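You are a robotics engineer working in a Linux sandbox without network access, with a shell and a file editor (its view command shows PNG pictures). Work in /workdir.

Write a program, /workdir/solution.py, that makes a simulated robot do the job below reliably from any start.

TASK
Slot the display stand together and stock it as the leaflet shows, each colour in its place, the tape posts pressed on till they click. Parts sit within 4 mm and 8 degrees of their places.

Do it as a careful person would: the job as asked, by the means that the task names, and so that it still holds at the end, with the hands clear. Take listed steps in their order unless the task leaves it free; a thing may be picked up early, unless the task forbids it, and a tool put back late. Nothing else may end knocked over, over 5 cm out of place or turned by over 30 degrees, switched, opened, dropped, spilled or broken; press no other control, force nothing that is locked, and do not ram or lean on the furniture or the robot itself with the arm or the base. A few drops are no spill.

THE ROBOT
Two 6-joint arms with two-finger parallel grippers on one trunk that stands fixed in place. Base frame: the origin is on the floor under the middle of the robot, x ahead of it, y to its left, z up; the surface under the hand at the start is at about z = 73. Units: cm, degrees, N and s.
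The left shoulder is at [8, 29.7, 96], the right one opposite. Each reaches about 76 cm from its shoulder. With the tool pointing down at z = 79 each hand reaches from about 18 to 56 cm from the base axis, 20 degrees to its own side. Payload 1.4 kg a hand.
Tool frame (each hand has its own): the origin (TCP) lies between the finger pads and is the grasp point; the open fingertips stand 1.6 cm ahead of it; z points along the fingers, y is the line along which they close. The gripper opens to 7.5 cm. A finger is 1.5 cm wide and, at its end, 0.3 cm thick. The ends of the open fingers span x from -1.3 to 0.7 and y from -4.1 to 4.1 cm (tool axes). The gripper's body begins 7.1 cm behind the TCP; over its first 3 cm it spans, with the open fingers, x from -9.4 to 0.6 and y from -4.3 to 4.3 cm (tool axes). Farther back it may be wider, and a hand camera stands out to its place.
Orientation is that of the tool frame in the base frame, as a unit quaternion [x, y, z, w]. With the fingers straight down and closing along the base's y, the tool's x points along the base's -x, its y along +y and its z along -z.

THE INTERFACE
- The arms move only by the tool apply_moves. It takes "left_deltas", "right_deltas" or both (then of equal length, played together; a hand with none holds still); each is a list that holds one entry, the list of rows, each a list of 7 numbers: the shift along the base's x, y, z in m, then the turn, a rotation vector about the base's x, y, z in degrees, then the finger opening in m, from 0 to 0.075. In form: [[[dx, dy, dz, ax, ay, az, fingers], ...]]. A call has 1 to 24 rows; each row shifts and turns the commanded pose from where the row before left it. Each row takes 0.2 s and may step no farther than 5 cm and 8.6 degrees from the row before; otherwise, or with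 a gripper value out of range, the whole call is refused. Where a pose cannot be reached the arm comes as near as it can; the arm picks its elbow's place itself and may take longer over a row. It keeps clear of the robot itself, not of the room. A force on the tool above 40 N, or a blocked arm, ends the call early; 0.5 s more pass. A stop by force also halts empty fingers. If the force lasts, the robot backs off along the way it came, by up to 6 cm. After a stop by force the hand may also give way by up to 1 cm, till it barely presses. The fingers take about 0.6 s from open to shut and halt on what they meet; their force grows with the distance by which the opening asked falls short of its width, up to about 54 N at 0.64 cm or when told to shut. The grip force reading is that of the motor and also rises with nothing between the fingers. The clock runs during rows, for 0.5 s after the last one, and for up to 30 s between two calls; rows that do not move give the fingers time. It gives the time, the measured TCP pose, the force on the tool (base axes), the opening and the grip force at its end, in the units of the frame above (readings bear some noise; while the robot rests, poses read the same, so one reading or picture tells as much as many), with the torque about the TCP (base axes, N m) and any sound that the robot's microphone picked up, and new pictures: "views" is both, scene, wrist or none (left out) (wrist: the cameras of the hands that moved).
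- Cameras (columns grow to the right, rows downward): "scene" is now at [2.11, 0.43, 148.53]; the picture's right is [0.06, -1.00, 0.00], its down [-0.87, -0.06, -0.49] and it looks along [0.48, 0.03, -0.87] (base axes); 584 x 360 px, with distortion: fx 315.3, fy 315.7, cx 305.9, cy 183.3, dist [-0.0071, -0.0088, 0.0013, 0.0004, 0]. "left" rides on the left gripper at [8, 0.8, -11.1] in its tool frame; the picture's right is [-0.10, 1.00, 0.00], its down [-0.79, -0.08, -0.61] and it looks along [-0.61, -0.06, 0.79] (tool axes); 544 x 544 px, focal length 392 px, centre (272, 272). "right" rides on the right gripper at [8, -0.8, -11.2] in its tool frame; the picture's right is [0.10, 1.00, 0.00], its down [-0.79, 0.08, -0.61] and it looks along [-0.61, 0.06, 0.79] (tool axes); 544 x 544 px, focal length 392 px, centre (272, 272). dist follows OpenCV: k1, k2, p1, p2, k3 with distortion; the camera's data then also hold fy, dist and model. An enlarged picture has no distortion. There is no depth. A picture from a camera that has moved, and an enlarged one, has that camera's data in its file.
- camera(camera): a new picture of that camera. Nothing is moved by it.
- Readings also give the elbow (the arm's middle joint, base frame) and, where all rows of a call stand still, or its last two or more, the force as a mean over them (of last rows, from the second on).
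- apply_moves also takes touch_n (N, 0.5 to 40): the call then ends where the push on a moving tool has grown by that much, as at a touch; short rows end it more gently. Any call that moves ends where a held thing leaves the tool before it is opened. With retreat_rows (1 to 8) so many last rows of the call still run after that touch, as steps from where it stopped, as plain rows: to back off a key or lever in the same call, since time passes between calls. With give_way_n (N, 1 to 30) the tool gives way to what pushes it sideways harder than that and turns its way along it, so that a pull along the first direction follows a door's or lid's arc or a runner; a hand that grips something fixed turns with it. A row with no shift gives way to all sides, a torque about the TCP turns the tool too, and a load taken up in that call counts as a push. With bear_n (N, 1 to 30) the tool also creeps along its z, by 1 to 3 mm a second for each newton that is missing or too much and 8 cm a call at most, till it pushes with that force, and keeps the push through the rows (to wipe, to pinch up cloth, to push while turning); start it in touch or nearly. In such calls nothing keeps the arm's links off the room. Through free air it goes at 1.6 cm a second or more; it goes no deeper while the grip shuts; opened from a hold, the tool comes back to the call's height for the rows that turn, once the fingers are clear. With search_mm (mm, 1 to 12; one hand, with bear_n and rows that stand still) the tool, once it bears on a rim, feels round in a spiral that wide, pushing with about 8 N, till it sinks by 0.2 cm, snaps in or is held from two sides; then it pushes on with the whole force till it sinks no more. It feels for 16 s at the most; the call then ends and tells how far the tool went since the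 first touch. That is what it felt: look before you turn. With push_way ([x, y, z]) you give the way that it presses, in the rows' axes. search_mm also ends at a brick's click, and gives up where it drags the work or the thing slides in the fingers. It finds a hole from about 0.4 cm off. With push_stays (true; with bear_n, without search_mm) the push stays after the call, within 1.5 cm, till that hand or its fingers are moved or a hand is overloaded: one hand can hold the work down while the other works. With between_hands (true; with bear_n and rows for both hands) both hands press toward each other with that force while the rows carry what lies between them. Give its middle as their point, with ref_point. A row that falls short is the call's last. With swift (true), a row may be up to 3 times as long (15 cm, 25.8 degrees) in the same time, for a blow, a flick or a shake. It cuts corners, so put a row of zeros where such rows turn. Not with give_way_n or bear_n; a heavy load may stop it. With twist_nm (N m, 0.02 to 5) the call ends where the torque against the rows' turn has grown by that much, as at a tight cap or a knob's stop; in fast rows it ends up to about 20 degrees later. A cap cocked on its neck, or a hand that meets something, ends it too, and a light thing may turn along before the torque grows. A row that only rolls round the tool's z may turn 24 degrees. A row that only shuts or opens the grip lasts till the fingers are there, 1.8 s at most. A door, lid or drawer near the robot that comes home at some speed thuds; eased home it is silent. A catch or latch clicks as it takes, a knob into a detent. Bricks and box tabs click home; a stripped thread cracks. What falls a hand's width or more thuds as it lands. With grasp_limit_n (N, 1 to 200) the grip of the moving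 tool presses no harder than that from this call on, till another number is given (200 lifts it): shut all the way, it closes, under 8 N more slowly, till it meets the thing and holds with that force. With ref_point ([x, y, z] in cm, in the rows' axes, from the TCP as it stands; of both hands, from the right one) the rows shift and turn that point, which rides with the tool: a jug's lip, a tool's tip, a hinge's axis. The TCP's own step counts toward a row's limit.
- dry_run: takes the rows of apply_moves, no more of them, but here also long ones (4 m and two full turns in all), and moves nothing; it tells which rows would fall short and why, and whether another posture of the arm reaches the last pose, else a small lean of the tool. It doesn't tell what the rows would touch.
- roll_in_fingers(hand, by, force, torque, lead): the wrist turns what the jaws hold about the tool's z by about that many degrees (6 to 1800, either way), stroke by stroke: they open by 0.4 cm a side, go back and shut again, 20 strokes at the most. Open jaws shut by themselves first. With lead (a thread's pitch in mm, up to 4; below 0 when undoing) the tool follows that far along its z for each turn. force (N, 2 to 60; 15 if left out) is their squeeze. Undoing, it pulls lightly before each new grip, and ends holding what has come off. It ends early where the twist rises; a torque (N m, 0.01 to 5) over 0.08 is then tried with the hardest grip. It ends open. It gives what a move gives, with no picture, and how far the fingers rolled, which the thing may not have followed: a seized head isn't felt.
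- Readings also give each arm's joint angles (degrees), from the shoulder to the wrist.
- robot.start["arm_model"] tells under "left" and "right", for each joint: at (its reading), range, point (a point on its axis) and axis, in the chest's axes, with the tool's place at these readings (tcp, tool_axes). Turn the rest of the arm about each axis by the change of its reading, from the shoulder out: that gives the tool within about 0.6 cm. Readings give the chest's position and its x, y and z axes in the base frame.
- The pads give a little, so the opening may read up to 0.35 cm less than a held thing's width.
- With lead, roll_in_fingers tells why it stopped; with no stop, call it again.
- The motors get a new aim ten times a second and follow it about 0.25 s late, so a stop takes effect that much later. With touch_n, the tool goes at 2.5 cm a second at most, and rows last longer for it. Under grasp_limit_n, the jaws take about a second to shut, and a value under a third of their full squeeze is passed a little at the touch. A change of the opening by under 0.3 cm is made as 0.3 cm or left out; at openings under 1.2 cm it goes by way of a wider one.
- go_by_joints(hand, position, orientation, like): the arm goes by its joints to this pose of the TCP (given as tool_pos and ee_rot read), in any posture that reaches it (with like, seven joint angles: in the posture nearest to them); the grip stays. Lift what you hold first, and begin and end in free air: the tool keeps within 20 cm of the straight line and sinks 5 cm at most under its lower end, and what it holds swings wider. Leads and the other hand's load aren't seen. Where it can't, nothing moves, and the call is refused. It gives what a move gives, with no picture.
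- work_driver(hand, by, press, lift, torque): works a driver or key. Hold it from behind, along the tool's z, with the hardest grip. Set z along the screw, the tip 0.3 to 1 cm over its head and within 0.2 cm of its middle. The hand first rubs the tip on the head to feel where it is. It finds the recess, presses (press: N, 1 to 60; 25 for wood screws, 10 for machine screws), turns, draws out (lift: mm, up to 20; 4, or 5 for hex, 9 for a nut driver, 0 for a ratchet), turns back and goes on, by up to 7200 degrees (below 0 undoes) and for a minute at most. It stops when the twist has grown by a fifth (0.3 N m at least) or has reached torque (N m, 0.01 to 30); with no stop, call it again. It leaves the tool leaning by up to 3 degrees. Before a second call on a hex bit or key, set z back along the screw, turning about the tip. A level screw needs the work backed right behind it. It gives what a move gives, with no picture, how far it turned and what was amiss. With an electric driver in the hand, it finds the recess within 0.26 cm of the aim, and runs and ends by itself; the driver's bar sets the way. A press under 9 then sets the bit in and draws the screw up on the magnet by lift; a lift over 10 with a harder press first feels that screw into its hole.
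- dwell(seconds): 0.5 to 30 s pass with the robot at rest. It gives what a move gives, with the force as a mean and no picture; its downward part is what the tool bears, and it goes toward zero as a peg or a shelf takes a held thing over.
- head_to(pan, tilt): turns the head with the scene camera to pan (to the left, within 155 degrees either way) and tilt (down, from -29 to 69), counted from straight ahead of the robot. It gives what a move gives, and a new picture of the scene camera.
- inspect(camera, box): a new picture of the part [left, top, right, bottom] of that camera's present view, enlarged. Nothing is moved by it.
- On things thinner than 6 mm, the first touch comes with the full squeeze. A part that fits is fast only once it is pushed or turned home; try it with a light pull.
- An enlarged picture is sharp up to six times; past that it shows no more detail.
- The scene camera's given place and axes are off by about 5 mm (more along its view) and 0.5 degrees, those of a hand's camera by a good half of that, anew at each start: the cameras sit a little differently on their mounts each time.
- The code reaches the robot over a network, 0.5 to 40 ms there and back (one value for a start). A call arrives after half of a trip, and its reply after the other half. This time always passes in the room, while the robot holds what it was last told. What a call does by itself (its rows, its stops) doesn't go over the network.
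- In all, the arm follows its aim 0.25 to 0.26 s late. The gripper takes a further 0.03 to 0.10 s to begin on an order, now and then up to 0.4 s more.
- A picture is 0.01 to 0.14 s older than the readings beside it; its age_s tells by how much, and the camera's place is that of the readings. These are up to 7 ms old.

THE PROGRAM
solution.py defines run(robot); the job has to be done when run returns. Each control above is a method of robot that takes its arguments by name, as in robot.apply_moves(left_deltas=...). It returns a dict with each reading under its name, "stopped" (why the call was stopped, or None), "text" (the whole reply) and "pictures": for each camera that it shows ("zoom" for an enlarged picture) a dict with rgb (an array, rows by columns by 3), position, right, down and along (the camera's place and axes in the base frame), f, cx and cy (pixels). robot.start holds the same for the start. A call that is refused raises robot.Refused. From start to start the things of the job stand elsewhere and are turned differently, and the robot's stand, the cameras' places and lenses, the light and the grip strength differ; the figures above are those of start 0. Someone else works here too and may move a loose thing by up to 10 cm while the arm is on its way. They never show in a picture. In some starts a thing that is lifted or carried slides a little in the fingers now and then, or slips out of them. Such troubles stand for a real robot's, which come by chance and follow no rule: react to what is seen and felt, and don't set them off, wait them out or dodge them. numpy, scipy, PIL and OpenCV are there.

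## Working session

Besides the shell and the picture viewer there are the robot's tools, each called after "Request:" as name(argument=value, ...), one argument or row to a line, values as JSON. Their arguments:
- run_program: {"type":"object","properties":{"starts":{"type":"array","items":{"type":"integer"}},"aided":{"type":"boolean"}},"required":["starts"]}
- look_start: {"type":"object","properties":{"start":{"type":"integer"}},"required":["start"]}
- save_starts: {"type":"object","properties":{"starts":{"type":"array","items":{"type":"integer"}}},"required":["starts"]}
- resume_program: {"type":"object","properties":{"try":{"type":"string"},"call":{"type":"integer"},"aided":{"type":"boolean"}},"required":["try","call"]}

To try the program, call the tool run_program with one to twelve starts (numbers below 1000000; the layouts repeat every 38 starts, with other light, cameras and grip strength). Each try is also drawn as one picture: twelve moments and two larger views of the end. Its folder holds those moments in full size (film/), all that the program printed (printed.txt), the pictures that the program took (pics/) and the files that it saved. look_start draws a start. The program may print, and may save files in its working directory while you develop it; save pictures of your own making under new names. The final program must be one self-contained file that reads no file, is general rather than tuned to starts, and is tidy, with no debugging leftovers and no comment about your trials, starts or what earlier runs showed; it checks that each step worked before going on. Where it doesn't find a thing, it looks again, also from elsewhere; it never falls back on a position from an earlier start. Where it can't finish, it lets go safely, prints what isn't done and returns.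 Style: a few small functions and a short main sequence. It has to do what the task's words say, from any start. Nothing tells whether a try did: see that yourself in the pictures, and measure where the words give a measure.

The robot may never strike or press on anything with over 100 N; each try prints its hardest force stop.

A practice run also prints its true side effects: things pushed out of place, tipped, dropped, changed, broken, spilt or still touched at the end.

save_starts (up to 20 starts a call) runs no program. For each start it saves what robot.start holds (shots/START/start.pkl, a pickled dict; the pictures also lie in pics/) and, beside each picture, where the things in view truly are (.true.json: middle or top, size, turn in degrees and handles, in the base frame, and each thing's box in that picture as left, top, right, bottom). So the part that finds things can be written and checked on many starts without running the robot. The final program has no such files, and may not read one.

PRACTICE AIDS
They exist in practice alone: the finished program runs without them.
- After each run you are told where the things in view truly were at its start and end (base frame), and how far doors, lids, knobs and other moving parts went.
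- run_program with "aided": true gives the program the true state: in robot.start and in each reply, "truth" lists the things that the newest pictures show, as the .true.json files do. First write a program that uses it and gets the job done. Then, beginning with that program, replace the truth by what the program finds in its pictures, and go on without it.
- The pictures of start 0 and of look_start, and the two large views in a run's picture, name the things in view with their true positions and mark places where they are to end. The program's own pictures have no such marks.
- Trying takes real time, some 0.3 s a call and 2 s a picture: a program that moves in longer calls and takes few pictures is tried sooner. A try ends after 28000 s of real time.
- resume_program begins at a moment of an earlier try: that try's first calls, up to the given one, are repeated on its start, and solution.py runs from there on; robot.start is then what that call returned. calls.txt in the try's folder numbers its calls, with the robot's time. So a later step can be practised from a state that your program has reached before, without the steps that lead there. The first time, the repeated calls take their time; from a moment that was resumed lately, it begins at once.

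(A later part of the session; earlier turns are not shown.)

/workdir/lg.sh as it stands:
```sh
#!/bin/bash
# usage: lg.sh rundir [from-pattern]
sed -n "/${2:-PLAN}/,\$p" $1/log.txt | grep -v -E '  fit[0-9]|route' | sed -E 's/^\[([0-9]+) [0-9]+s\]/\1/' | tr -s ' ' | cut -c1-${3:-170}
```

Request:
run_program(
  starts=[217,218,219,220,221,222,223,224,225,226],
)

```text
start 217: the program ran to its end; ended at 850 s after 503 calls; force stops 0; side effects: none; picture: runs/058_start217/film.png
truly, at the start (base frame, cm): stand base middle [44.6, 8.8, 73.9], turned -89.0 degrees; stepped side middle [53.0, 37.8, 83.5], turned -110.0 degrees; stepped side middle [51.3, 33.1, 83.5], turned -110.0 degrees; header sign middle [49.1, 28.6, 76.4], turned -20.0 degrees; stand shelf middle [46.2, -16.0, 73.5], turned 0.0 degrees; stand shelf middle [45.8, -24.8, 73.5], turned 6.0 degrees; stand shelf middle [46.2, -8.0, 74.0], turned 0.0 degrees; washi tape roll middle [30.4, -16.8, 73.7], turned 179.0 degrees; flower stamp middle [28.2, 12.3, 74.2], turned -168.0 degrees; washi tape roll middle [23.2, -15.1, 73.7], turned -49.0 degrees; flower stamp middle [28.5, 27.4, 74.2], turned -51.0 degrees; washi tape roll middle [29.0, -6.9, 73.7], turned 5.0 degrees; flower stamp middle [30.4, 34.0, 74.2], turned -6.0 degrees; glitter jar middle [26.7, 0.2, 74.9], turned -175.0 degrees; glitter jar middle [24.9, 5.6, 74.9], turned -114.0 degrees; glitter jar middle [34.1, 24.5, 74.9], turned 49.0 degrees
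truly, at the end (base frame, cm): stand base middle [42.6, 9.6, 73.9], turned -80.0 degrees; stepped side middle [41.5, 19.1, 83.5], turned -80.0 degrees; stepped side middle [44.8, 0.4, 83.5], turned -80.0 degrees; header sign middle [49.1, 28.7, 76.4], turned -20.0 degrees; stand shelf middle [36.7, 8.6, 78.0], turned 100.0 degrees; stand shelf middle [41.9, 9.5, 81.5], turned 100.0 degrees; stand shelf middle [47.1, 10.5, 85.5], turned -80.0 degrees; washi tape roll middle [30.4, -16.8, 73.7], turned 179.0 degrees; flower stamp middle [28.2, 12.3, 74.2], turned -168.0 degrees; washi tape roll middle [23.2, -15.1, 73.7], turned -49.0 degrees; flower stamp middle [28.5, 27.4, 74.2], turned -51.0 degrees; washi tape roll middle [25.6, -8.6, 73.7], turned -15.0 degrees; flower stamp middle [30.4, 34.0, 74.2], turned -6.0 degrees; glitter jar middle [26.7, 0.2, 74.9], turned -175.0 degrees; glitter jar middle [24.9, 5.6, 74.9], turned -114.0 degrees; glitter jar middle [34.1, 24.5, 74.9], turned 49.0 degrees
Stopped: no place to watch from
Not done: left post, middle post, right post, teal roll, pink roll, purple roll, red jar, gold jar, green jar, blue jar, orange stamp, black stamp, teal stamp, header

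start 218: the program ran to its end; ended at 2134 s after 1254 calls; force stops 0; side effects: none; picture: runs/058_start218/film.png
truly, at the start (base frame, cm): stand base middle [61.5, -0.5, 73.9], turned -90.0 degrees; stepped side middle [67.2, 27.8, 83.5], turned -89.0 degrees; stepped side middle [67.3, 22.8, 83.5], turned -89.0 degrees; header sign middle [66.9, 17.8, 76.4], turned 1.0 degrees; stand shelf middle [57.9, -29.1, 73.5], turned -1.0 degrees; stand shelf middle [60.9, -36.4, 73.5], turned 3.0 degrees; stand shelf middle [60.4, -17.7, 74.0], turned 3.0 degrees; washi tape roll middle [40.3, -23.6, 73.7], turned 79.0 degrees; flower stamp middle [44.2, 8.0, 74.2], turned -49.0 degrees; washi tape roll middle [41.7, -31.9, 73.7], turned 104.0 degrees; flower stamp middle [42.4, 24.6, 74.2], turned 149.0 degrees; washi tape roll middle [38.1, -3.2, 73.7], turned 72.0 degrees; flower stamp middle [54.4, 28.8, 74.2], turned 85.0 degrees; glitter jar middle [38.0, 9.2, 74.9], turned 82.0 degrees; glitter jar middle [44.6, 19.1, 74.9], turned 92.0 degrees; glitter jar middle [39.6, 15.3, 74.9], turned -51.0 degrees
truly, at the end (base frame, cm): stand base middle [46.1, -2.6, 73.9], turned -85.0 degrees; stepped side middle [45.8, 6.9, 83.5], turned -85.0 degrees; stepped side middle [47.5, -12.0, 83.5], turned -85.0 degrees; header sign middle [54.5, -1.8, 92.5], turned -85.0 degrees; stand shelf middle [40.1, -3.1, 78.0], turned 95.0 degrees; stand shelf middle [45.3, -2.7, 81.5], turned 95.0 degrees; stand shelf middle [50.6, -2.2, 85.5], turned 95.0 degrees; washi tape roll middle [50.2, 3.4, 86.2], turned 129.0 degrees; flower stamp middle [39.6, 2.5, 79.1], turned 5.0 degrees; washi tape roll middle [50.5, -2.2, 86.2], turned -147.0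 degrees; flower stamp middle [40.1, -3.1, 79.1], turned 96.0 degrees; washi tape roll middle [51.1, -7.8, 86.2], turned -150.0 degrees; flower stamp middle [40.7, -8.7, 79.1], turned 95.0 degrees; glitter jar middle [44.7, 3.9, 83.3], turned 117.0 degrees; glitter jar middle [45.1, -0.5, 83.3], turned 112.0 degrees; glitter jar middle [45.6, -4.9, 83.3], turned -62.0 degrees
The stand is assembled and stocked.

start 219: the program ran to its end; ended at 1967 s after 1201 calls; force stops 0; side effects: none; picture: runs/058_start219/film.png
truly, at the start (base frame, cm): stand base middle [66.5, 4.5, 73.9], turned -90.0 degrees; stepped side middle [72.6, 33.5, 83.5], turned -84.0 degrees; stepped side middle [73.1, 28.5, 83.5], turned -84.0 degrees; header sign middle [73.0, 23.5, 76.4], turned 6.0 degrees; stand shelf middle [65.2, -21.2, 73.5], turned 3.0 degrees; stand shelf middle [66.2, -29.0, 73.5], turned 0.0 degrees; stand shelf middle [66.2, -13.0, 74.0], turned 0.0 degrees; washi tape roll middle [43.1, -23.3, 73.7], turned -155.0 degrees; flower stamp middle [48.7, 13.8, 74.2], turned 16.0 degrees; washi tape roll middle [43.3, -31.6, 73.7], turned 135.0 degrees; flower stamp middle [58.0, 29.8, 74.2], turned -157.0 degrees; washi tape roll middle [41.8, 11.3, 73.7], turned -40.0 degrees; flower stamp middle [46.2, 33.8, 74.2], turned -54.0 degrees; glitter jar middle [49.0, 21.0, 74.9], turned 132.0 degrees; glitter jar middle [49.7, 27.4, 74.9], turned 164.0 degrees; glitter jar middle [45.3, -10.6, 74.9], turned 144.0 degrees
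truly, at the end (base frame, cm): stand base middle [47.2, 4.3, 73.9], turned -90.0 degrees; stepped side middle [47.7, 13.8, 83.5], turned -90.0 degrees; stepped side middle [47.8, -5.2, 83.5], turned -90.0 degrees; header sign middle [55.7, 4.3, 92.5], turned -90.0 degrees; stand shelf middle [41.2, 4.3, 78.0], turned 90.0 degrees; stand shelf middle [46.5, 4.3, 81.5], turned 90.0 degrees; stand shelf middle [51.8, 4.3, 85.5], turned 90.0 degrees; washi tape roll middle [51.7, 9.9, 86.2], turned 162.0 degrees; flower stamp middle [41.2, 9.9, 79.1], turned 0.0 degrees; washi tape roll middle [51.8, 4.2, 86.2], turned -104.0 degrees; flower stamp middle [41.2, 4.3, 79.1], turned -178.0 degrees; washi tape roll middle [51.8, -1.3, 86.2], turned 3.0 degrees; flower stamp middle [41.2, -1.3, 79.1], turned -91.0 degrees; glitter jar middle [46.4, 10.9, 83.3], turned -167.0 degrees; glitter jar middle [46.6, 6.5, 83.3], turned -104.0 degrees; glitter jar middle [46.6, 2.1, 83.3], turned -81.0 degrees
The stand is assembled and stocked.

start 220: the program ran to its end; ended at 2135 s after 1231 calls; force stops 0; side effects: none; picture: runs/058_start220/film.png
truly, at the start (base frame, cm): stand base middle [51.5, -10.5, 73.9], turned -90.0 degrees; stepped side middle [54.4, 17.6, 83.5], turned -75.0 degrees; stepped side middle [55.7, 12.8, 83.5], turned -75.0 degrees; header sign middle [56.5, 7.8, 76.4], turned 15.0 degrees; stand shelf middle [51.2, -36.0, 73.5], turned 0.0 degrees; stand shelf middle [51.1, -42.9, 73.5], turned 2.0 degrees; stand shelf middle [50.4, -27.8, 74.0], turned -4.0 degrees; washi tape roll middle [30.8, -38.5, 73.7], turned -11.0 degrees; flower stamp middle [37.6, -6.7, 74.2], turned -173.0 degrees; washi tape roll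 middle [35.3, -47.6, 73.7], turned -168.0 degrees; flower stamp middle [30.8, -5.8, 74.2], turned -168.0 degrees; washi tape roll middle [33.0, -28.8, 73.7], turned -25.0 degrees; flower stamp middle [39.8, 6.9, 74.2], turned 109.0 degrees; glitter jar middle [28.8, 5.3, 74.9], turned -98.0 degrees; glitter jar middle [33.6, 18.5, 74.9], turned 92.0 degrees; glitter jar middle [30.2, -11.6, 74.9], turned 79.0 degrees
truly, at the end (base frame, cm): stand base middle [36.7, -11.4, 73.9], turned -95.0 degrees; stepped side middle [38.0, -2.0, 83.5], turned -95.0 degrees; stepped side middle [36.5, -20.9, 83.5], turned -95.0 degrees; header sign middle [45.2, -12.1, 92.5], turned -95.0 degrees; stand shelf middle [30.7, -10.9, 78.0], turned 85.0 degrees; stand shelf middle [36.0, -11.3, 81.5], turned 85.0 degrees; stand shelf middle [41.3, -11.8, 85.5], turned 85.0 degrees; washi tape roll middle [41.8, -6.2, 86.2], turned -32.0 degrees; flower stamp middle [31.2, -5.3, 79.1], turned -95.0 degrees; washi tape roll middle [41.3, -11.8, 86.2], turned -111.0 degrees; flower stamp middle [30.7, -10.8, 79.1], turned -94.0 degrees; washi tape roll middle [40.8, -17.4, 86.2], turned 151.0 degrees; flower stamp middle [30.3, -16.4, 79.1], turned -4.0 degrees; glitter jar middle [36.6, -4.7, 83.3], turned 2.0 degrees; glitter jar middle [36.2, -9.2, 83.3], turned -3.0 degrees; glitter jar middle [35.8, -13.5, 83.3], turned 119.0 degrees
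The stand is assembled and stocked.

start 221: the program ran to its end; ended at 1710 s after 1012 calls; force stops 0; side effects: none; picture: runs/058_start221/film.png
truly, at the start (base frame, cm): stand base middle [56.5, -0.5, 73.9], turned -90.0 degrees; stepped side middle [64.9, 28.4, 83.5], turned -88.0 degrees; stepped side middle [65.2, 23.4, 83.5], turned -88.0 degrees; header sign middle [64.8, 18.4, 76.4], turned 2.0 degrees; stand shelf middle [56.2, -26.0, 73.5], turned 0.0 degrees; stand shelf middle [56.2, -34.0, 73.5], turned 0.0 degrees; stand shelf middle [56.2, -18.0, 74.0], turned 0.0 degrees; washi tape roll middle [35.6, -26.3, 73.7], turned -93.0 degrees; flower stamp middle [34.4, 20.1, 74.2], turned 56.0 degrees; washi tape roll middle [35.2, -39.3, 73.7], turned 8.0 degrees; flower stamp middle [49.5, 18.3, 74.2], turned 114.0 degrees; washi tape roll middle [38.3, -10.6, 73.7], turned 9.0 degrees; flower stamp middle [42.3, 24.2, 74.2], turned 151.0 degrees; glitter jar middle [42.4, 15.7, 74.9], turned -133.0 degrees; glitter jar middle [37.3, 34.0, 74.9], turned 96.0 degrees; glitter jar middle [34.3, 4.4, 74.9], turned 37.0 degrees
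truly, at the end (base frame, cm): stand base middle [40.4, -0.7, 73.9], turned -90.0 degrees; stepped side middle [41.0, 8.7, 83.5], turned -90.0 degrees; stepped side middle [40.9, -10.2, 83.5], turned -90.0 degrees; header sign middle [48.8, -0.8, 92.5], turned -90.0 degrees; stand shelf middle [34.4, -0.7, 78.0], turned 90.0 degrees; stand shelf middle [39.7, -0.7, 81.5], turned 90.0 degrees; stand shelf middle [45.0, -0.8, 85.5], turned 90.0 degrees; washi tape roll middle [45.0, 4.8, 86.2], turned -156.0 degrees; flower stamp middle [34.4, 5.0, 79.1], turned 0.0 degrees; washi tape roll middle [45.1, -0.8, 86.2], turned 96.0 degrees; flower stamp middle [34.4, -0.7, 79.1], turned 91.0 degrees; washi tape roll middle [45.0, -6.5, 86.2], turned 12.0 degrees; flower stamp middle [34.4, -6.2, 79.1], turned 88.0 degrees; glitter jar middle [39.8, 5.9, 83.3], turned -56.0 degrees; glitter jar middle [39.7, 1.5, 83.3], turned -174.0 degrees; glitter jar middle [39.7, -2.9, 83.3], turned 112.0 degrees
The stand is assembled and stocked.

start 222: the program ran to its end; ended at 1945 s after 1142 calls; force stops 0; side effects: none; picture: runs/058_start222/film.png
truly, at the start (base frame, cm): stand base middle [56.5, -5.5, 73.9], turned -90.0 degrees; stepped side middle [58.0, 23.2, 83.5], turned -70.0 degrees; stepped side middle [59.8, 18.5, 83.5], turned -70.0 degrees; header sign middle [61.0, 13.6, 76.4], turned 20.0 degrees; stand shelf middle [56.2, -31.0, 73.5], turned 0.0 degrees; stand shelf middle [55.9, -40.9, 73.5], turned -11.0 degrees; stand shelf middle [56.0, -22.6, 74.0], turned -2.0 degrees; washi tape roll middle [40.3, -20.6, 73.7], turned -77.0 degrees; flower stamp middle [32.5, 6.4, 74.2], turned -111.0 degrees; washi tape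 roll middle [38.6, -44.3, 73.7], turned 69.0 degrees; flower stamp middle [37.8, 19.7, 74.2], turned -109.0 degrees; washi tape roll middle [37.2, -13.0, 73.7], turned -61.0 degrees; flower stamp middle [42.8, 25.2, 74.2], turned -16.0 degrees; glitter jar middle [38.7, 11.7, 74.9], turned -158.0 degrees; glitter jar middle [40.7, 5.7, 74.9], turned -73.0 degrees; glitter jar middle [36.6, -6.5, 74.9], turned -138.0 degrees
truly, at the end (base frame, cm): stand base middle [40.5, -6.4, 73.9], turned -90.0 degrees; stepped side middle [41.1, 3.1, 83.5], turned -90.0 degrees; stepped side middle [41.0, -15.9, 83.5], turned -90.0 degrees; header sign middle [49.0, -6.4, 92.5], turned -90.0 degrees; stand shelf middle [34.5, -6.4, 78.0], turned 90.0 degrees; stand shelf middle [39.8, -6.4, 81.5], turned 90.0 degrees; stand shelf middle [45.1, -6.5, 85.5], turned 90.0 degrees; washi tape roll middle [45.1, -0.9, 86.2], turned 22.0 degrees; flower stamp middle [34.6, -0.8, 79.1], turned -1.0 degrees; washi tape roll middle [45.1, -6.5, 86.2], turned 113.0 degrees; flower stamp middle [34.6, -6.4, 79.1], turned -89.0 degrees; washi tape roll middle [45.1, -12.1, 86.2], turned 75.0 degrees; flower stamp middle [34.6, -12.0, 79.1], turned 0.0 degrees; glitter jar middle [39.8, 0.2, 83.3], turned 171.0 degrees; glitter jar middle [39.9, -4.2, 83.3], turned 121.0 degrees; glitter jar middle [39.7, -8.6, 83.3], turned -169.0 degrees
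The stand is assembled and stocked.

start 223: the program ran to its end; ended at 2036 s after 1209 calls; force stops 0; side effects: none; picture: runs/058_start223/film.png
truly, at the start (base frame, cm): stand base middle [56.5, -5.5, 73.9], turned -90.0 degrees; stepped side middle [59.1, 25.6, 83.5], turned -89.0 degrees; stepped side middle [59.2, 20.6, 83.5], turned -89.0 degrees; header sign middle [58.8, 15.6, 76.4], turned 1.0 degrees; stand shelf middle [56.2, -31.0, 73.5], turned 0.0 degrees; stand shelf middle [54.3, -41.7, 73.5], turned -10.0 degrees; stand shelf middle [55.3, -23.8, 74.0], turned -3.0 degrees; washi tape roll middle [30.8, -17.1, 73.7], turned -139.0 degrees; flower stamp middle [39.9, 23.0, 74.2], turned 149.0 degrees; washi tape roll middle [36.7, -30.7, 73.7], turned -146.0 degrees; flower stamp middle [46.3, 23.0, 74.2], turned -92.0 degrees; washi tape roll middle [38.0, -14.7, 73.7], turned -164.0 degrees; flower stamp middle [43.1, 10.0, 74.2], turned -153.0 degrees; glitter jar middle [37.5, 10.4, 74.9], turned -15.0 degrees; glitter jar middle [41.9, 16.0, 74.9], turned -29.0 degrees; glitter jar middle [37.8, 5.6, 74.9], turned 90.0 degrees
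truly, at the end (base frame, cm): stand base middle [46.3, -6.0, 73.9], turned -88.0 degrees; stepped side middle [46.5, 3.5, 83.5], turned -88.0 degrees; stepped side middle [47.2, -15.5, 83.5], turned -88.0 degrees; header sign middle [54.7, -5.7, 92.5], turned -88.0 degrees; stand shelf middle [40.3, -6.2, 78.0], turned 92.0 degrees; stand shelf middle [45.6, -6.1, 81.5], turned 92.0 degrees; stand shelf middle [50.9, -5.8, 85.5], turned 92.0 degrees; washi tape roll middle [50.6, -0.2, 86.2], turned -92.0 degrees; flower stamp middle [40.1, -0.6, 79.1], turned 92.0 degrees; washi tape roll middle [50.8, -5.8, 86.2], turned 170.0 degrees; flower stamp middle [40.3, -6.2, 79.1], turned -88.0 degrees; washi tape roll middle [51.1, -11.5, 86.2], turned 77.0 degrees; flower stamp middle [40.5, -11.8, 79.1], turned -87.0 degrees; glitter jar middle [45.3, 0.5, 83.3], turned -43.0 degrees; glitter jar middle [45.5, -3.8, 83.3], turned -42.0 degrees; glitter jar middle [45.7, -8.2, 83.3], turned -163.0 degrees
The stand is assembled and stocked.

start 224: the program ran to its end; ended at 1974 s after 1167 calls; force stops 0; side effects: none; picture: runs/058_start224/film.png
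truly, at the start (base frame, cm): stand base middle [61.5, -0.5, 73.9], turned -90.0 degrees; stepped side middle [71.8, 26.6, 83.5], turned -92.0 degrees; stepped side middle [71.6, 21.6, 83.5], turned -92.0 degrees; header sign middle [70.8, 16.6, 76.4], turned -2.0 degrees; stand shelf middle [60.2, -26.7, 73.5], turned -1.0 degrees; stand shelf middle [60.8, -37.5, 73.5], turned 10.0 degrees; stand shelf middle [61.0, -17.4, 74.0], turned 3.0 degrees; washi tape roll middle [40.6, -22.5, 73.7], turned -54.0 degrees; flower stamp middle [47.3, -9.1, 74.2], turned 155.0 degrees; washi tape roll middle [40.5, -33.2, 73.7], turned 16.0 degrees; flower stamp middle [54.3, 31.2, 74.2], turned 120.0 degrees; washi tape roll middle [39.0, -14.7, 73.7], turned 0.0 degrees; flower stamp middle [46.6, 29.9, 74.2], turned -17.0 degrees; glitter jar middle [51.1, 22.9, 74.9], turned 31.0 degrees; glitter jar middle [44.7, 18.9, 74.9], turned 66.0 degrees; glitter jar middle [40.2, -5.5, 74.9], turned 177.0 degrees
truly, at the end (base frame, cm): stand base middle [47.7, -2.5, 73.9], turned -87.0 degrees; stepped side middle [47.7, 7.0, 83.5], turned -87.0 degrees; stepped side middle [48.8, -11.9, 83.5], turned -87.0 degrees; header sign middle [56.1, -2.0, 92.5], turned -87.0 degrees; stand shelf middle [41.7, -2.8, 78.0], turned 93.0 degrees; stand shelf middle [47.0, -2.6, 81.5], turned 93.0 degrees; stand shelf middle [52.3, -2.2, 85.5], turned 93.0 degrees; washi tape roll middle [52.0, 3.4, 86.2], turned -5.0 degrees; flower stamp middle [41.4, 2.8, 79.1], turned 92.0 degrees; washi tape roll middle [52.2, -2.2, 86.2], turned -12.0 degrees; flower stamp middle [41.7, -2.8, 79.1], turned 95.0 degrees; washi tape roll middle [52.6, -7.9, 86.2], turned 62.0 degrees; flower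 stamp middle [42.0, -8.4, 79.1], turned 4.0 degrees; glitter jar middle [46.6, 4.1, 83.3], turned 5.0 degrees; glitter jar middle [46.9, -0.3, 83.3], turned 39.0 degrees; glitter jar middle [47.2, -4.8, 83.3], turned -120.0 degrees
The stand is assembled and stocked.

start 225: the program ran to its end; ended at 1997 s after 1210 calls; force stops 0; side effects: none; picture: runs/058_start225/film.png
truly, at the start (base frame, cm): stand base middle [56.5, 4.5, 73.9], turned -90.0 degrees; stepped side middle [56.9, 34.5, 83.5], turned -99.0 degrees; stepped side middle [56.1, 29.6, 83.5], turned -99.0 degrees; header sign middle [54.8, 24.7, 76.4], turned -9.0 degrees; stand shelf middle [56.2, -21.0, 73.5], turned 0.0 degrees; stand shelf middle [56.2, -29.0, 73.5], turned 0.0 degrees; stand shelf middle [53.7, -12.5, 74.0], turned 3.0 degrees; washi tape roll middle [40.3, -3.6, 73.7], turned 20.0 degrees; flower stamp middle [42.3, 10.6, 74.2], turned -129.0 degrees; washi tape roll middle [39.3, -20.2, 73.7], turned -62.0 degrees; flower stamp middle [40.5, 32.8, 74.2], turned 140.0 degrees; washi tape roll middle [32.0, -5.8, 73.7], turned 155.0 degrees; flower stamp middle [32.3, 30.5, 74.2], turned 121.0 degrees; glitter jar middle [34.2, 10.6, 74.9], turned -167.0 degrees; glitter jar middle [38.3, 24.6, 74.9], turned 73.0 degrees; glitter jar middle [35.4, 4.0, 74.9], turned -22.0 degrees
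truly, at the end (base frame, cm): stand base middle [45.3, 4.4, 73.9], turned -84.0 degrees; stepped side middle [44.9, 13.9, 83.5], turned -84.0 degrees; stepped side middle [46.9, -5.0, 83.5], turned -84.0 degrees; header sign middle [53.7, 5.2, 92.5], turned -84.0 degrees; stand shelf middle [39.4, 3.8, 78.0], turned 96.0 degrees; stand shelf middle [44.6, 4.3, 81.5], turned 96.0 degrees; stand shelf middle [49.9, 4.8, 85.5], turned 96.0 degrees; washi tape roll middle [49.3, 10.4, 86.2], turned 24.0 degrees; flower stamp middle [38.8, 9.4, 79.1], turned -84.0 degrees; washi tape roll middle [49.9, 4.8, 86.2], turned -11.0 degrees; flower stamp middle [39.4, 3.8, 79.1], turned -172.0 degrees; washi tape roll middle [50.5, -0.7, 86.2], turned 68.0 degrees; flower stamp middle [40.0, -1.9, 79.1], turned -174.0 degrees; glitter jar middle [43.9, 10.9, 83.3], turned -55.0 degrees; glitter jar middle [44.4, 6.5, 83.3], turned -175.0 degrees; glitter jar middle [44.9, 2.1, 83.3], turned 165.0 degrees
The stand is assembled and stocked.

start 226: the program ran to its end; ended at 1846 s after 1119 calls; force stops 0; side effects: none; picture: runs/058_start226/film.png
truly, at the start (base frame, cm): stand base middle [61.8, -5.4, 73.9], turned -90.0 degrees; stepped side middle [66.6, 23.7, 83.5], turned -87.0 degrees; stepped side middle [66.9, 18.7, 83.5], turned -87.0 degrees; header sign middle [66.6, 13.7, 76.4], turned 3.0 degrees; stand shelf middle [61.2, -31.0, 73.5], turned 0.0 degrees; stand shelf middle [58.6, -43.0, 73.5], turned 2.0 degrees; stand shelf middle [59.8, -23.0, 74.0], turned -1.0 degrees; washi tape roll middle [45.8, -1.3, 73.7], turned -168.0 degrees; flower stamp middle [39.3, 3.6, 74.2], turned 24.0 degrees; washi tape roll middle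 [42.3, -44.8, 73.7], turned 92.0 degrees; flower stamp middle [49.4, 14.4, 74.2], turned -123.0 degrees; washi tape roll middle [40.4, -23.4, 73.7], turned -64.0 degrees; flower stamp middle [52.3, 25.5, 74.2], turned 63.0 degrees; glitter jar middle [37.8, 22.9, 74.9], turned -156.0 degrees; glitter jar middle [41.4, 29.5, 74.9], turned -39.0 degrees; glitter jar middle [44.7, -16.2, 74.9], turned -178.0 degrees
truly, at the end (base frame, cm): stand base middle [45.4, -4.3, 73.9], turned -85.0 degrees; stepped side middle [45.2, 5.3, 83.5], turned -85.0 degrees; stepped side middle [46.8, -13.7, 83.5], turned -85.0 degrees; header sign middle [53.8, -3.6, 92.5], turned -85.0 degrees; stand shelf middle [39.4, -4.7, 78.0], turned 95.0 degrees; stand shelf middle [44.8, -4.3, 81.5], turned 95.0 degrees; stand shelf middle [50.0, -3.9, 85.5], turned 95.0 degrees; washi tape roll middle [49.5, 1.7, 86.2], turned -162.0 degrees; flower stamp middle [38.9, 0.9, 79.1], turned 94.0 degrees; washi tape roll middle [50.0, -4.0, 86.2], turned -142.0 degrees; flower stamp middle [39.4, -4.7, 79.1], turned -84.0 degrees; washi tape roll middle [50.4, -9.5, 86.2], turned 2.0 degrees; flower stamp middle [39.8, -10.3, 79.1], turned 95.0 degrees; glitter jar middle [44.2, 2.3, 83.3], turned 149.0 degrees; glitter jar middle [44.6, -2.1, 83.3], turned 41.0 degrees; glitter jar middle [45.0, -6.6, 83.3], turned -174.0 degrees
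The stand is assembled and stocked.
```

```bash
cd /workdir; python3 st.py 058; grep -c "shows_mat False" runs/058_*/log.txt; bash lg.sh runs/058_start217 "mount left post" 200 | head -60
```

```text
start217 500 calls 644s: 
   90 look 15s yellow shelf [-3.9 -2. 0. ] stock 0.00
   aside2 draw@90 risi lesi whsh pish yesh lepo 
   381 ! mount no place to watch from
   lepo 
   394 ! mount no place to watch from
   lepo 
   431 ! mount no place to watch from
   lepo 
   444 ! mount no place to watch from
   lepo 
   479 ! mount no place to watch from
  
start218 1254 calls 1387s: aside7 draw@210 risi lesi whsh@339:1/5 pish yesh lepo mipo ripo tero piro puro puro reja goja grja blja orst blst test he@1207:2/0
start219 1201 calls 1325s: aside8 draw@223 risi lesi whsh@370:1/4 pish yesh lepo mipo ripo tero tero piro puro reja goja grja blja 
   1021 ! mount out of reach
   blja orst blst test he@1155:2/0
start220 1231 calls 1373s: 
   41 ! set_aside the middle post isn't where it was
   57 look 13s middle post [ 5.2 -4.1 0. ] stock 0.00
   aside8 draw@228 
   243 ! draw_base out of reach
   risi 
   293 ! mount out of reach
   risi lesi whsh pish yesh lepo mipo ripo tero piro puro reja goja grja blja orst blst blst test he@1175:2/0
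start221 1012 calls 1183s: aside4 draw@129 risi lesi whsh pish yesh 
   357 STOP stopped in row 10 (right hand): the held thing left the tool
   357 ! mount stopped in row 10 (right hand): the held thing left the tool
   368 look 10s yellow shelf found [ 56.2 -17.81 73. ] stock 0.00
   yesh lepo mipo ripo tero piro puro reja goja grja blja orst blst test he@967:2/0
start222 1142 calls 1293s: 
   114 look 14s middle post [5.9 0.8 0. ] stock 0.00
   aside7 draw@206 risi lesi whsh pish yesh lepo mipo ripo tero piro puro reja goja grja blja orst blst test he@1091:2/0
start223 1209 calls 1324s: 
   238 look 12s left post [-2.3 -4. -5.1] stock 0.00
   aside9 draw@261 risi lesi whsh pish@447:1/5 yesh lepo mipo ripo tero piro puro reja goja grja blja orst blst test he@1165:2/0
start224 1167 calls 1290s: aside6 draw@174 
   198 look 7s base [ 1.3 -0.5 -4.8] yellow shelf [-0.1 -0.6 -0.9] stock 0.00
   aside6 draw@198 risi lesi whsh pish yesh lepo mipo ripo tero piro puro reja goja grja blja orst blst test he@1120:2/0
start225 1210 calls 1314s: aside8 draw@235 risi lesi whsh pish yesh lepo mipo ripo tero@680:1/4 piro puro reja goja grja blja orst blst test he@1132:8/0
start226 1119 calls 1237s: aside7 draw@200 risi lesi whsh pish yesh lepo mipo ripo tero piro puro reja goja grja blja orst blst test he@1071:2/0
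runs/058_start217/log.txt:0
runs/058_start218/log.txt:0
runs/058_start219/log.txt:0
runs/058_start220/log.txt:0
runs/058_start221/log.txt:0
runs/058_start222/log.txt:0
runs/058_start223/log.txt:0
runs/058_start224/log.txt:0
runs/058_start225/log.txt:0
runs/058_start226/log.txt:0
368 > mount left post
368 > pick left post
374 < reach 1 [-0. -0.13 0.05 -0.43 -0.13 -0.15]
375 < reach 1 [ 0.13 0.07 -0.13 0.25 -0.01 0.01]
377 < pick left worth 0.36 lean 45 width 2.65
377 > fit_in left
381 ! fit_in Trouble no place to watch from
381 ! mount Trouble no place to watch from
381 > back_off
390 look 9s stock 0.00
390 > mount left post
390 > fit_in left
394 ! fit_in Trouble no place to watch from
394 ! mount Trouble no place to watch from
394 > back_off
405 look 12s stock 0.00
405 > mount left post
411 < reach 1 [ 0.1 -0.15 0.04 -0.54 -0.22 -0.14]
416 > pick left post
423 < reach 5 [ 0.14 -0.02 0.29 -0.2 -0.15 0.14]
425 < reach 2 [ 0.1 0.1 -0.16 0.13 0.08 0.23]
427 < pick left worth 0.30 lean 45 width 2.62
427 > fit_in left
431 ! fit_in Trouble no place to watch from
431 ! mount Trouble no place to watch from
431 > back_off
440 look 8s stock 0.00
440 > mount left post
440 > fit_in left
444 ! fit_in Trouble no place to watch from
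444 ! mount Trouble no place to watch from
444 > back_off
455 look 12s stock 0.00
455 > mount left post
462 < reach 1 [-0. -0.07 -0.07 -0.35 0.14 -0.03]
467 > pick left post
471 < reach 2 [ 0.1 -0.04 0.19 -0.18 -0.01 0.1 ]
473 < reach 2 [ 0.11 0.01 -0.05 0.04 0.07 0.09]
475 < pick left worth 0.31 lean 45 width 2.62
475 > fit_in left
479 ! fit_in Trouble no place to watch from
479 ! mount Trouble no place to watch from
479 > back_off
488 look 9s stock 0.00
495 < reach 1 [-0.17 -0.01 -0.07 -0.2 0.08 -0.23]
```

View /workdir/runs/058_start217/film.png

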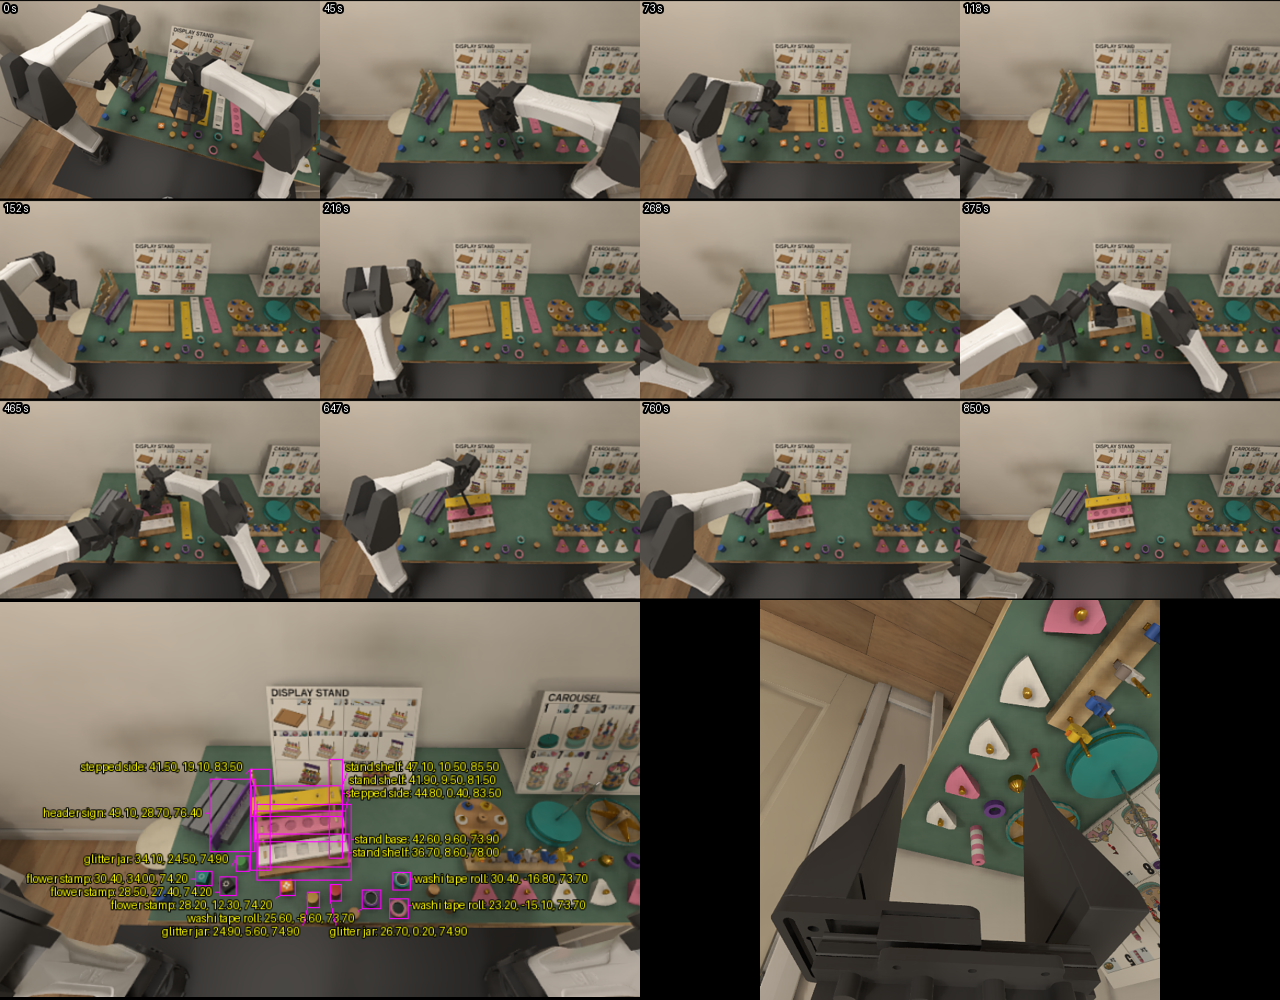

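```bash
cd /workdir && cat t32.py | head -30; cat src/i_plan.py; cat src/d_kin.py
```

```text
import os;os.makedirs('/tmp/w',exist_ok=True);os.chdir('/tmp/w')
exec(open('/workdir/hooks.py').read())
def topmap(b,run,S=None,moves=()):
    vs=[View(load(f),b.gain) for f in sorted(glob.glob(f'/workdir/runs/{run}/pics/*zoom.png'))[:6]]
    for v in vs: v.T=b.eye.T
    im=from_above(vs,TABLE).clip(0,255).astype(np.uint8)[::-1,::-1];k=2;im=cv2.resize(im,None,fx=k,fy=k)
    px=lambda p:tuple(int(v) for v in ((np.array(GRID.shape[:2])-1-(np.array(p)[:2]-GRID[0,0])/CELL)*k)[::-1])
    im[cv2.resize(b.clutter[0][0][::-1,::-1],im.shape[1::-1])<.1]//=2
    for p in b.placed():
        if p.kind in SMALL: cv2.circle(im,px(p.T[:3,3]),int(p.high[0]*4*k),(255,255,255),1);cv2.putText(im,p.name[:2]+p.kind[0],px(p.T[:3,3]+[2,-2,0]),0,.35,(255,255,255))
        else: cv2.polylines(im,[np.array([px(q) for q in apply(p.T,corners(p.low,p.high)[[0,2,6,4]])])],True,(255,255,255),1)
    if S is not None: cv2.polylines(im,[np.array([px(q) for q in apply(S,corners(b.base.low,b.base.high)[[0,2,6,4]])])],True,(255,0,0),1)
    for a,c in moves: cv2.arrowedLine(im,px(a),px(c),(255,255,0),1,tipLength=.1)
    for x in range(20,90,10): cv2.putText(im,str(x),px((x,52)),0,.35,(255,255,255))
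    for y in range(-60,51,10): cv2.putText(im,str(y),px((13,y)),0,.35,(255,255,255))
    return im
if __name__=='__main__':
    ims=[topmap(restore(None,f'/workdir/runs/{r}/ck{c}.pkl'),r) for r,c in(('050_start52',208),('050_start46',781))]
    Image.fromarray(np.vstack(ims)).save('/workdir/o.png')
# ---------------------------------------------------------------- choosing grasps and places

GRIPS = {"base": [(-4.8, 10.92, 0.75), (-4.8, -10.92, 0.75)], "side": [(0.5, 0, 4.6), (0.5, 0, 5.9)], "shelf": [(0, 0, 0.05)],
         "header": [(0, 0, 3.6), (-3, 0, 3.6), (-6, 0, 3.6)], "post": [(0, 0, 0.6)], "roll": [(0, 0, 0.25)],
         "jar": [(0, 0, 1.6)], "stamp": [(0, 0, 0.95)]}
RELEASE = {"base": 0.4, "side": 3, "header": 3, "jar": 1.0, "roll": 0.8}  # how far the fingers open to let go, if not by 1.5


def grasp_at(low_tip, lean):
    """The tool's pose with the fingers' ends at this point, their lower corner at its height."""
    R = pointing(0, lean)
    return pose(low_tip + 0.7 * np.sin(np.radians(lean)) * Z - R @ FINGER_END, R)


def turns(part):
    return [pose(R=rot(Z, angle)) for angle in range(0, 360, part.period or 15)]


def ease(arm, T, rise, width, room):
    """1 for a tool pose that is well in reach and clear of the room, below 0 for one that can't be had."""
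    q, spare = joints_for(arm.side, T)
    spare = min(spare, joints_for(arm.side, shifted(T, rise * Z))[1]) - 3
    if spare < 0:
        return spare / 25
    return min(1, spare / 25, room.clearance(arm.side, q, width) / 0.9) + spare / 500


class Plan:
    """The best way for one of the arms to take a part from start and to put it at goal."""

    def __init__(self, arms, part, start, goal, room_start, room_goal):
        self.worth, rise = -np.inf, 5 if part.kind == "header" else 3.5
        for arm, tip, lean in itertools.product(arms, GRIPS[part.kind], range(20 if part.kind == "side" else 10, 70, 5)):
            grasp, ends = grasp_at(tip, lean), []
            for T, spare, room in ((goal, min(RELEASE.get(part.kind, 1.5), 1.5), room_goal), (start, 1.5, room_start)):
                if not ends or ends[0][0] > self.worth:
                    ends.append(max(((ease(arm, T @ turn @ grasp, rise, part.width + spare, room), index)
                                     for index, turn in enumerate(turns(part)))))
            cost = lean / (120 if part.kind == "post" else 250) + abs(tip[0]) / 80
            worth = min(ends)[0] + (0.1 * max(ends)[0] - min(cost, 0.7 * min(ends)[0]) - cost / 20) * (min(ends)[0] > 0)
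            if len(ends) == 2 and worth > self.worth:
                self.worth, self.arm, self.grasp = worth, arm, grasp
                self.turn_goal, self.turn_start = (turns(part)[index] for _, index in ends)

    def balls(self, T):
        """The arm as it holds the part at T."""
        return arm_balls(self.arm.side, joints_for(self.arm.side, T @ self.grasp)[0], 4)


def plan_now(bench, part):
    room = bench.room([part])
    return Plan(bench.arms, part, part.T, bench.base.T @ part.seat, room, room)


def plan_ahead(bench, part, start, site):
    """The plan for the part once its turn has come, with the base at site."""
    number = bench.kit.index(part)
    bodies = [(other.shape, site @ other.seat) for other in bench.kit[:number]]
    bodies += [other.body() for other in bench.kit[number + 1:] + [bench.rack]
               if other.T is not None and (part.kind in SMALL or other.kind not in SMALL)]
    room = Room(bodies, bench.clutter)
    return Plan(bench.arms, part, start, site @ part.seat, room, room)


def base_track(start, end, corner):
    """Poses of the base on its way, straight or first toward the robot and then sideways."""
    stops = [start] + [shifted(start, X * (end[0, 3] - start[0, 3]))] * corner + [end]
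    return [twist(gap(A, B) * share, A[:3, 3]) @ A for A, B in zip(stops, stops[1:])
            for share in np.linspace(0, 1, int(np.linalg.norm(gap(A, B))) + 2)[1:]]


def site_worth(bench, site, least=-np.inf):
    """How well the arms can fit the big parts with the base at site; the count stops once it is under least."""
    worth = 0.4
    for part in (bench.header, bench.kit[5], bench.kit[1], bench.kit[2]):
        if worth > least:
            worth = min(worth, plan_ahead(bench, part, part.T, site).worth)
    return worth


def choose_track(bench):
    """Where to draw the base so that the arms can fit all the big parts, with little to clear away."""
    start, rim = bench.base.T, bench.base.shape.rows[:, 0] * [1, 1, 0] + 0.5 * Z
    room, small = bench.room([bench.base] + bench.parts(*SMALL)), np.array([part.T[:3, 3] for part in bench.loose()])
    wanted = min(1.8, room.distances(apply(start, rim)).min() - 0.3)
    options = [(0.0, [start])]
    for x, y, yaw, corner in itertools.product(np.arange(36, 50, 1.5), range(-12, 13, 2), (-5, 0, 5, 10), (0, 1)):
        track = base_track(start, pose((x, y, TABLE), rot(Z, yaw)), corner)
        overhang = bench.front - apply(track[-1], rim)[:, 0].min()
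        if overhang < 3.5 and room.distances(np.concatenate([apply(T, rim[::3]) for T in track[::-2]])).min() > wanted:
            crossed = np.any([(abs(apply(inv(T), small)[:, :2]) < [13.3, 15.3]).all(1) for T in track[::-2]], 0).sum()
            options.append((0.08 + 0.02 * crossed + 0.05 * max(overhang, 0) + abs(yaw) / 300 + 0.01 * corner, track))
    best, chosen = -np.inf, None
    for cost, track in sorted(options, key=lambda option: option[0]):
        worth = site_worth(bench, track[-1], best + cost) - cost
        if worth > best and (len(track) == 1 or plan_ahead(bench, bench.base, start, track[-1]).worth > 0.03):
            best, chosen = worth, track
    return chosen


class Lane:
    """The room on the table that is needed to draw the base to its site, and that is wanted for fitting the big parts."""

    def __init__(self, bench, track):
        self.site, bodies, balls = track[-1], [(bench.base.shape, T) for T in track[::-2]], [np.zeros((0, 4))]
        if len(track) > 1:
            plan = plan_ahead(bench, bench.base, track[0], self.site)
            balls += [plan.balls(T @ plan.turn_start) for T in track[::-2]]
        self.needed = Room(bodies, [], np.concatenate(balls))
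        for part in bench.parts("side", "shelf"):
            if not part.seated and part.T is not None:
                plan = plan_ahead(bench, part, part.T, self.site)
                balls += [plan.balls(part.T @ plan.turn_start), plan.balls(self.site @ part.seat @ plan.turn_goal)]
        self.wanted = Room(bodies, [], np.concatenate(balls))


def elbow_room(part, room, spots=None):
    """The gap that the part has round it where it lies, or would have at each of the spots."""
    if spots is None:
        return elbow_room(part, room, part.T[None, :3, 3])[0]
    return np.minimum(room.distances(spots + 0.5 * Z), room.distances(spots + part.high[2] * Z)) - part.high[0]


def plan_aside(bench, part, lane, place):
    """A plan (or None) that brings a small part away from place to a spot from which it can be fitted later, and that spot."""
    room = bench.room([part])
    inside = CELL * cv2.distanceTransform(bench.mat, cv2.DIST_L2, 5) > part.high[0] + 1.3
    inside &= (np.linalg.norm(abs(GRID) - [6, 30], axis=2) < 62) & (abs(GRID[..., 1]) < 52)
    inside &= np.linalg.norm(GRID - place[:2], axis=2) > (2 if np.allclose(place, part.T[:3, 3]) else 8)
    spots = np.insert(GRID[::2, ::2][inside[::2, ::2]], 2, TABLE, axis=1)
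    free, off_needed, off_wanted = (elbow_room(part, around, spots) for around in (room, lane.needed, lane.wanted))
    away = spots - lane.site[:3, 3]
    cost = 30 * (2.4 - np.minimum(free, off_wanted - 0.5)).clip(0) - abs(away[:, 1]).clip(0, 38) + 3 * (away[:, 0] - 2).clip(0)
    cost = np.where((free > 1.2) & (off_needed > 1.5), cost + 0.7 * np.linalg.norm(spots - part.T[:3, 3], axis=1), np.inf)
    best, most = (0, None, None), Plan(bench.arms, part, part.T, part.T, room, room).worth
    for _ in range(40):
        if best[0] >= min(0.2, 0.8 * most) or cost.min() == np.inf:
            break
        spot = pose(spots[cost.argmin()], lane.site[:3, :3])
        cost[np.linalg.norm(spots - spot[:3, 3], axis=1) < 3] = np.inf
        worth = plan_ahead(bench, part, spot, lane.site).worth
        if worth > best[0]:
            plan = Plan(bench.arms, part, part.T, spot, room, room)
            best = max(best, (min(worth, plan.worth), plan, spot), key=lambda option: option[0])
    return best[1:]


def next_to_clear(bench, lane):
    """The small part that is easiest to get at of those in the lane or, after them, of those that would be hard to fit later."""
    found = [part for part in bench.loose() if elbow_room(part, lane.needed) < (0.6 if part.cleared else 1.6)]
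    found = found or [part for part in bench.loose() if not part.cleared and (
        elbow_room(part, lane.wanted) < 1.6 or plan_ahead(bench, part, part.T, lane.site).worth < 0.1)]
    return max(found, key=lambda part: elbow_room(part, bench.room([part])), default=None)
# ---------------------------------------------------------------- the arm's kinematics

LOWEST = np.array([-146, -86, 4, -86.5, 4, -116.5])
HIGHEST = np.array([171, 116, 156, 86.5, 176, 116.5])
STIFFNESS = np.array([80, 80, 80, 10, 10, 10.0])  # N m per radian
WRIST_TO_TCP = np.array([4.4, 0, 16.63])


def turn(index, degrees):
    """The rotation about base axis number index."""
    c, s, R = np.cos(np.radians(degrees)), np.sin(np.radians(degrees)), np.eye(3)
    a, b = (index + 1) % 3, (index + 2) % 3
    R[a, a], R[a, b], R[b, a], R[b, b] = c, -s, s, c
    return R


def chain(side, q):
    """Tool pose, and a point on and the axis of each joint. side is 1 for the left arm, -1 for the right."""
    p, R, points, axes = np.array([6, 30.0 * side, 96]), np.eye(3), [], []
    links = ((2, 0, 0), (0, 0, 26.4), (-6, 0, 24.5), (0, 0, 7.4), (0, 0, 0), (0, 0, 0))
    for angle, index, sign, link in zip(q, (2, 1, 1, 1, 0, 1), (-side, 1, 1, 1, -side, 1), links):
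        points.append(p)
        axes.append(sign * R[:, index])
        R = R @ turn(index, sign * angle)
        p = p + R @ link
    R = R @ turn(0, 90 * side)
    return pose(p + R @ WRIST_TO_TCP, R), np.array(points), np.array(axes)


def jacobian(side, q):
    """Shift (cm) and turn (degrees) of the tool for a degree of each joint."""
    T, points, axes = chain(side, q)
    return np.c_[np.radians(np.cross(axes, T[:3, 3] - points)), axes].T


def joints_for(side, T):
    """Joint angles for a tool pose, and the degrees to spare to the nearest limit (below 0: out of reach)."""
    wrist = apply(T, -WRIST_TO_TCP) - [6, 30 * side, 96]
    yaw = np.degrees(np.arctan2(wrist[1], wrist[0]))
    M = turn(2, -yaw) @ T[:3, :3] @ turn(0, -90 * side)
    pitch = np.arctan2(-side * M[0, 1], -side * M[2, 1]) % (2 * np.pi)
    out, up = np.hypot(*wrist[:2]) - 2 - 7.4 * np.sin(pitch), wrist[2] - 7.4 * np.cos(pitch)
    upper, fore = 26.4, np.hypot(6, 24.5)
    stretch = (out ** 2 + up ** 2 - upper ** 2 - fore ** 2) / (2 * upper * fore)
    bend = np.arccos(np.clip(stretch, -1, 1))
    shoulder = np.arctan2(out, up) - np.arctan2(fore * np.sin(bend), upper + fore * np.cos(bend))
    elbow = bend + np.arctan2(6, 24.5)
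    q = np.r_[-side * yaw, np.degrees([shoulder, elbow, pitch - shoulder - elbow, np.arccos(np.clip(M[1, 1], -1, 1)),
                                       np.arctan2(-side * M[1, 0], side * M[1, 2])])]
    return q, min((q - LOWEST).min(), (HIGHEST - q).min(), np.degrees(bend) - 22 - 100 * max(0, stretch - 1))


def pointing(azimuth, lean):
    """Fingers down, then leant outward by lean toward azimuth; they close along a level line."""
    return turn(2, azimuth) @ turn(1, -lean) @ np.diag([-1.0, 1, -1])
```

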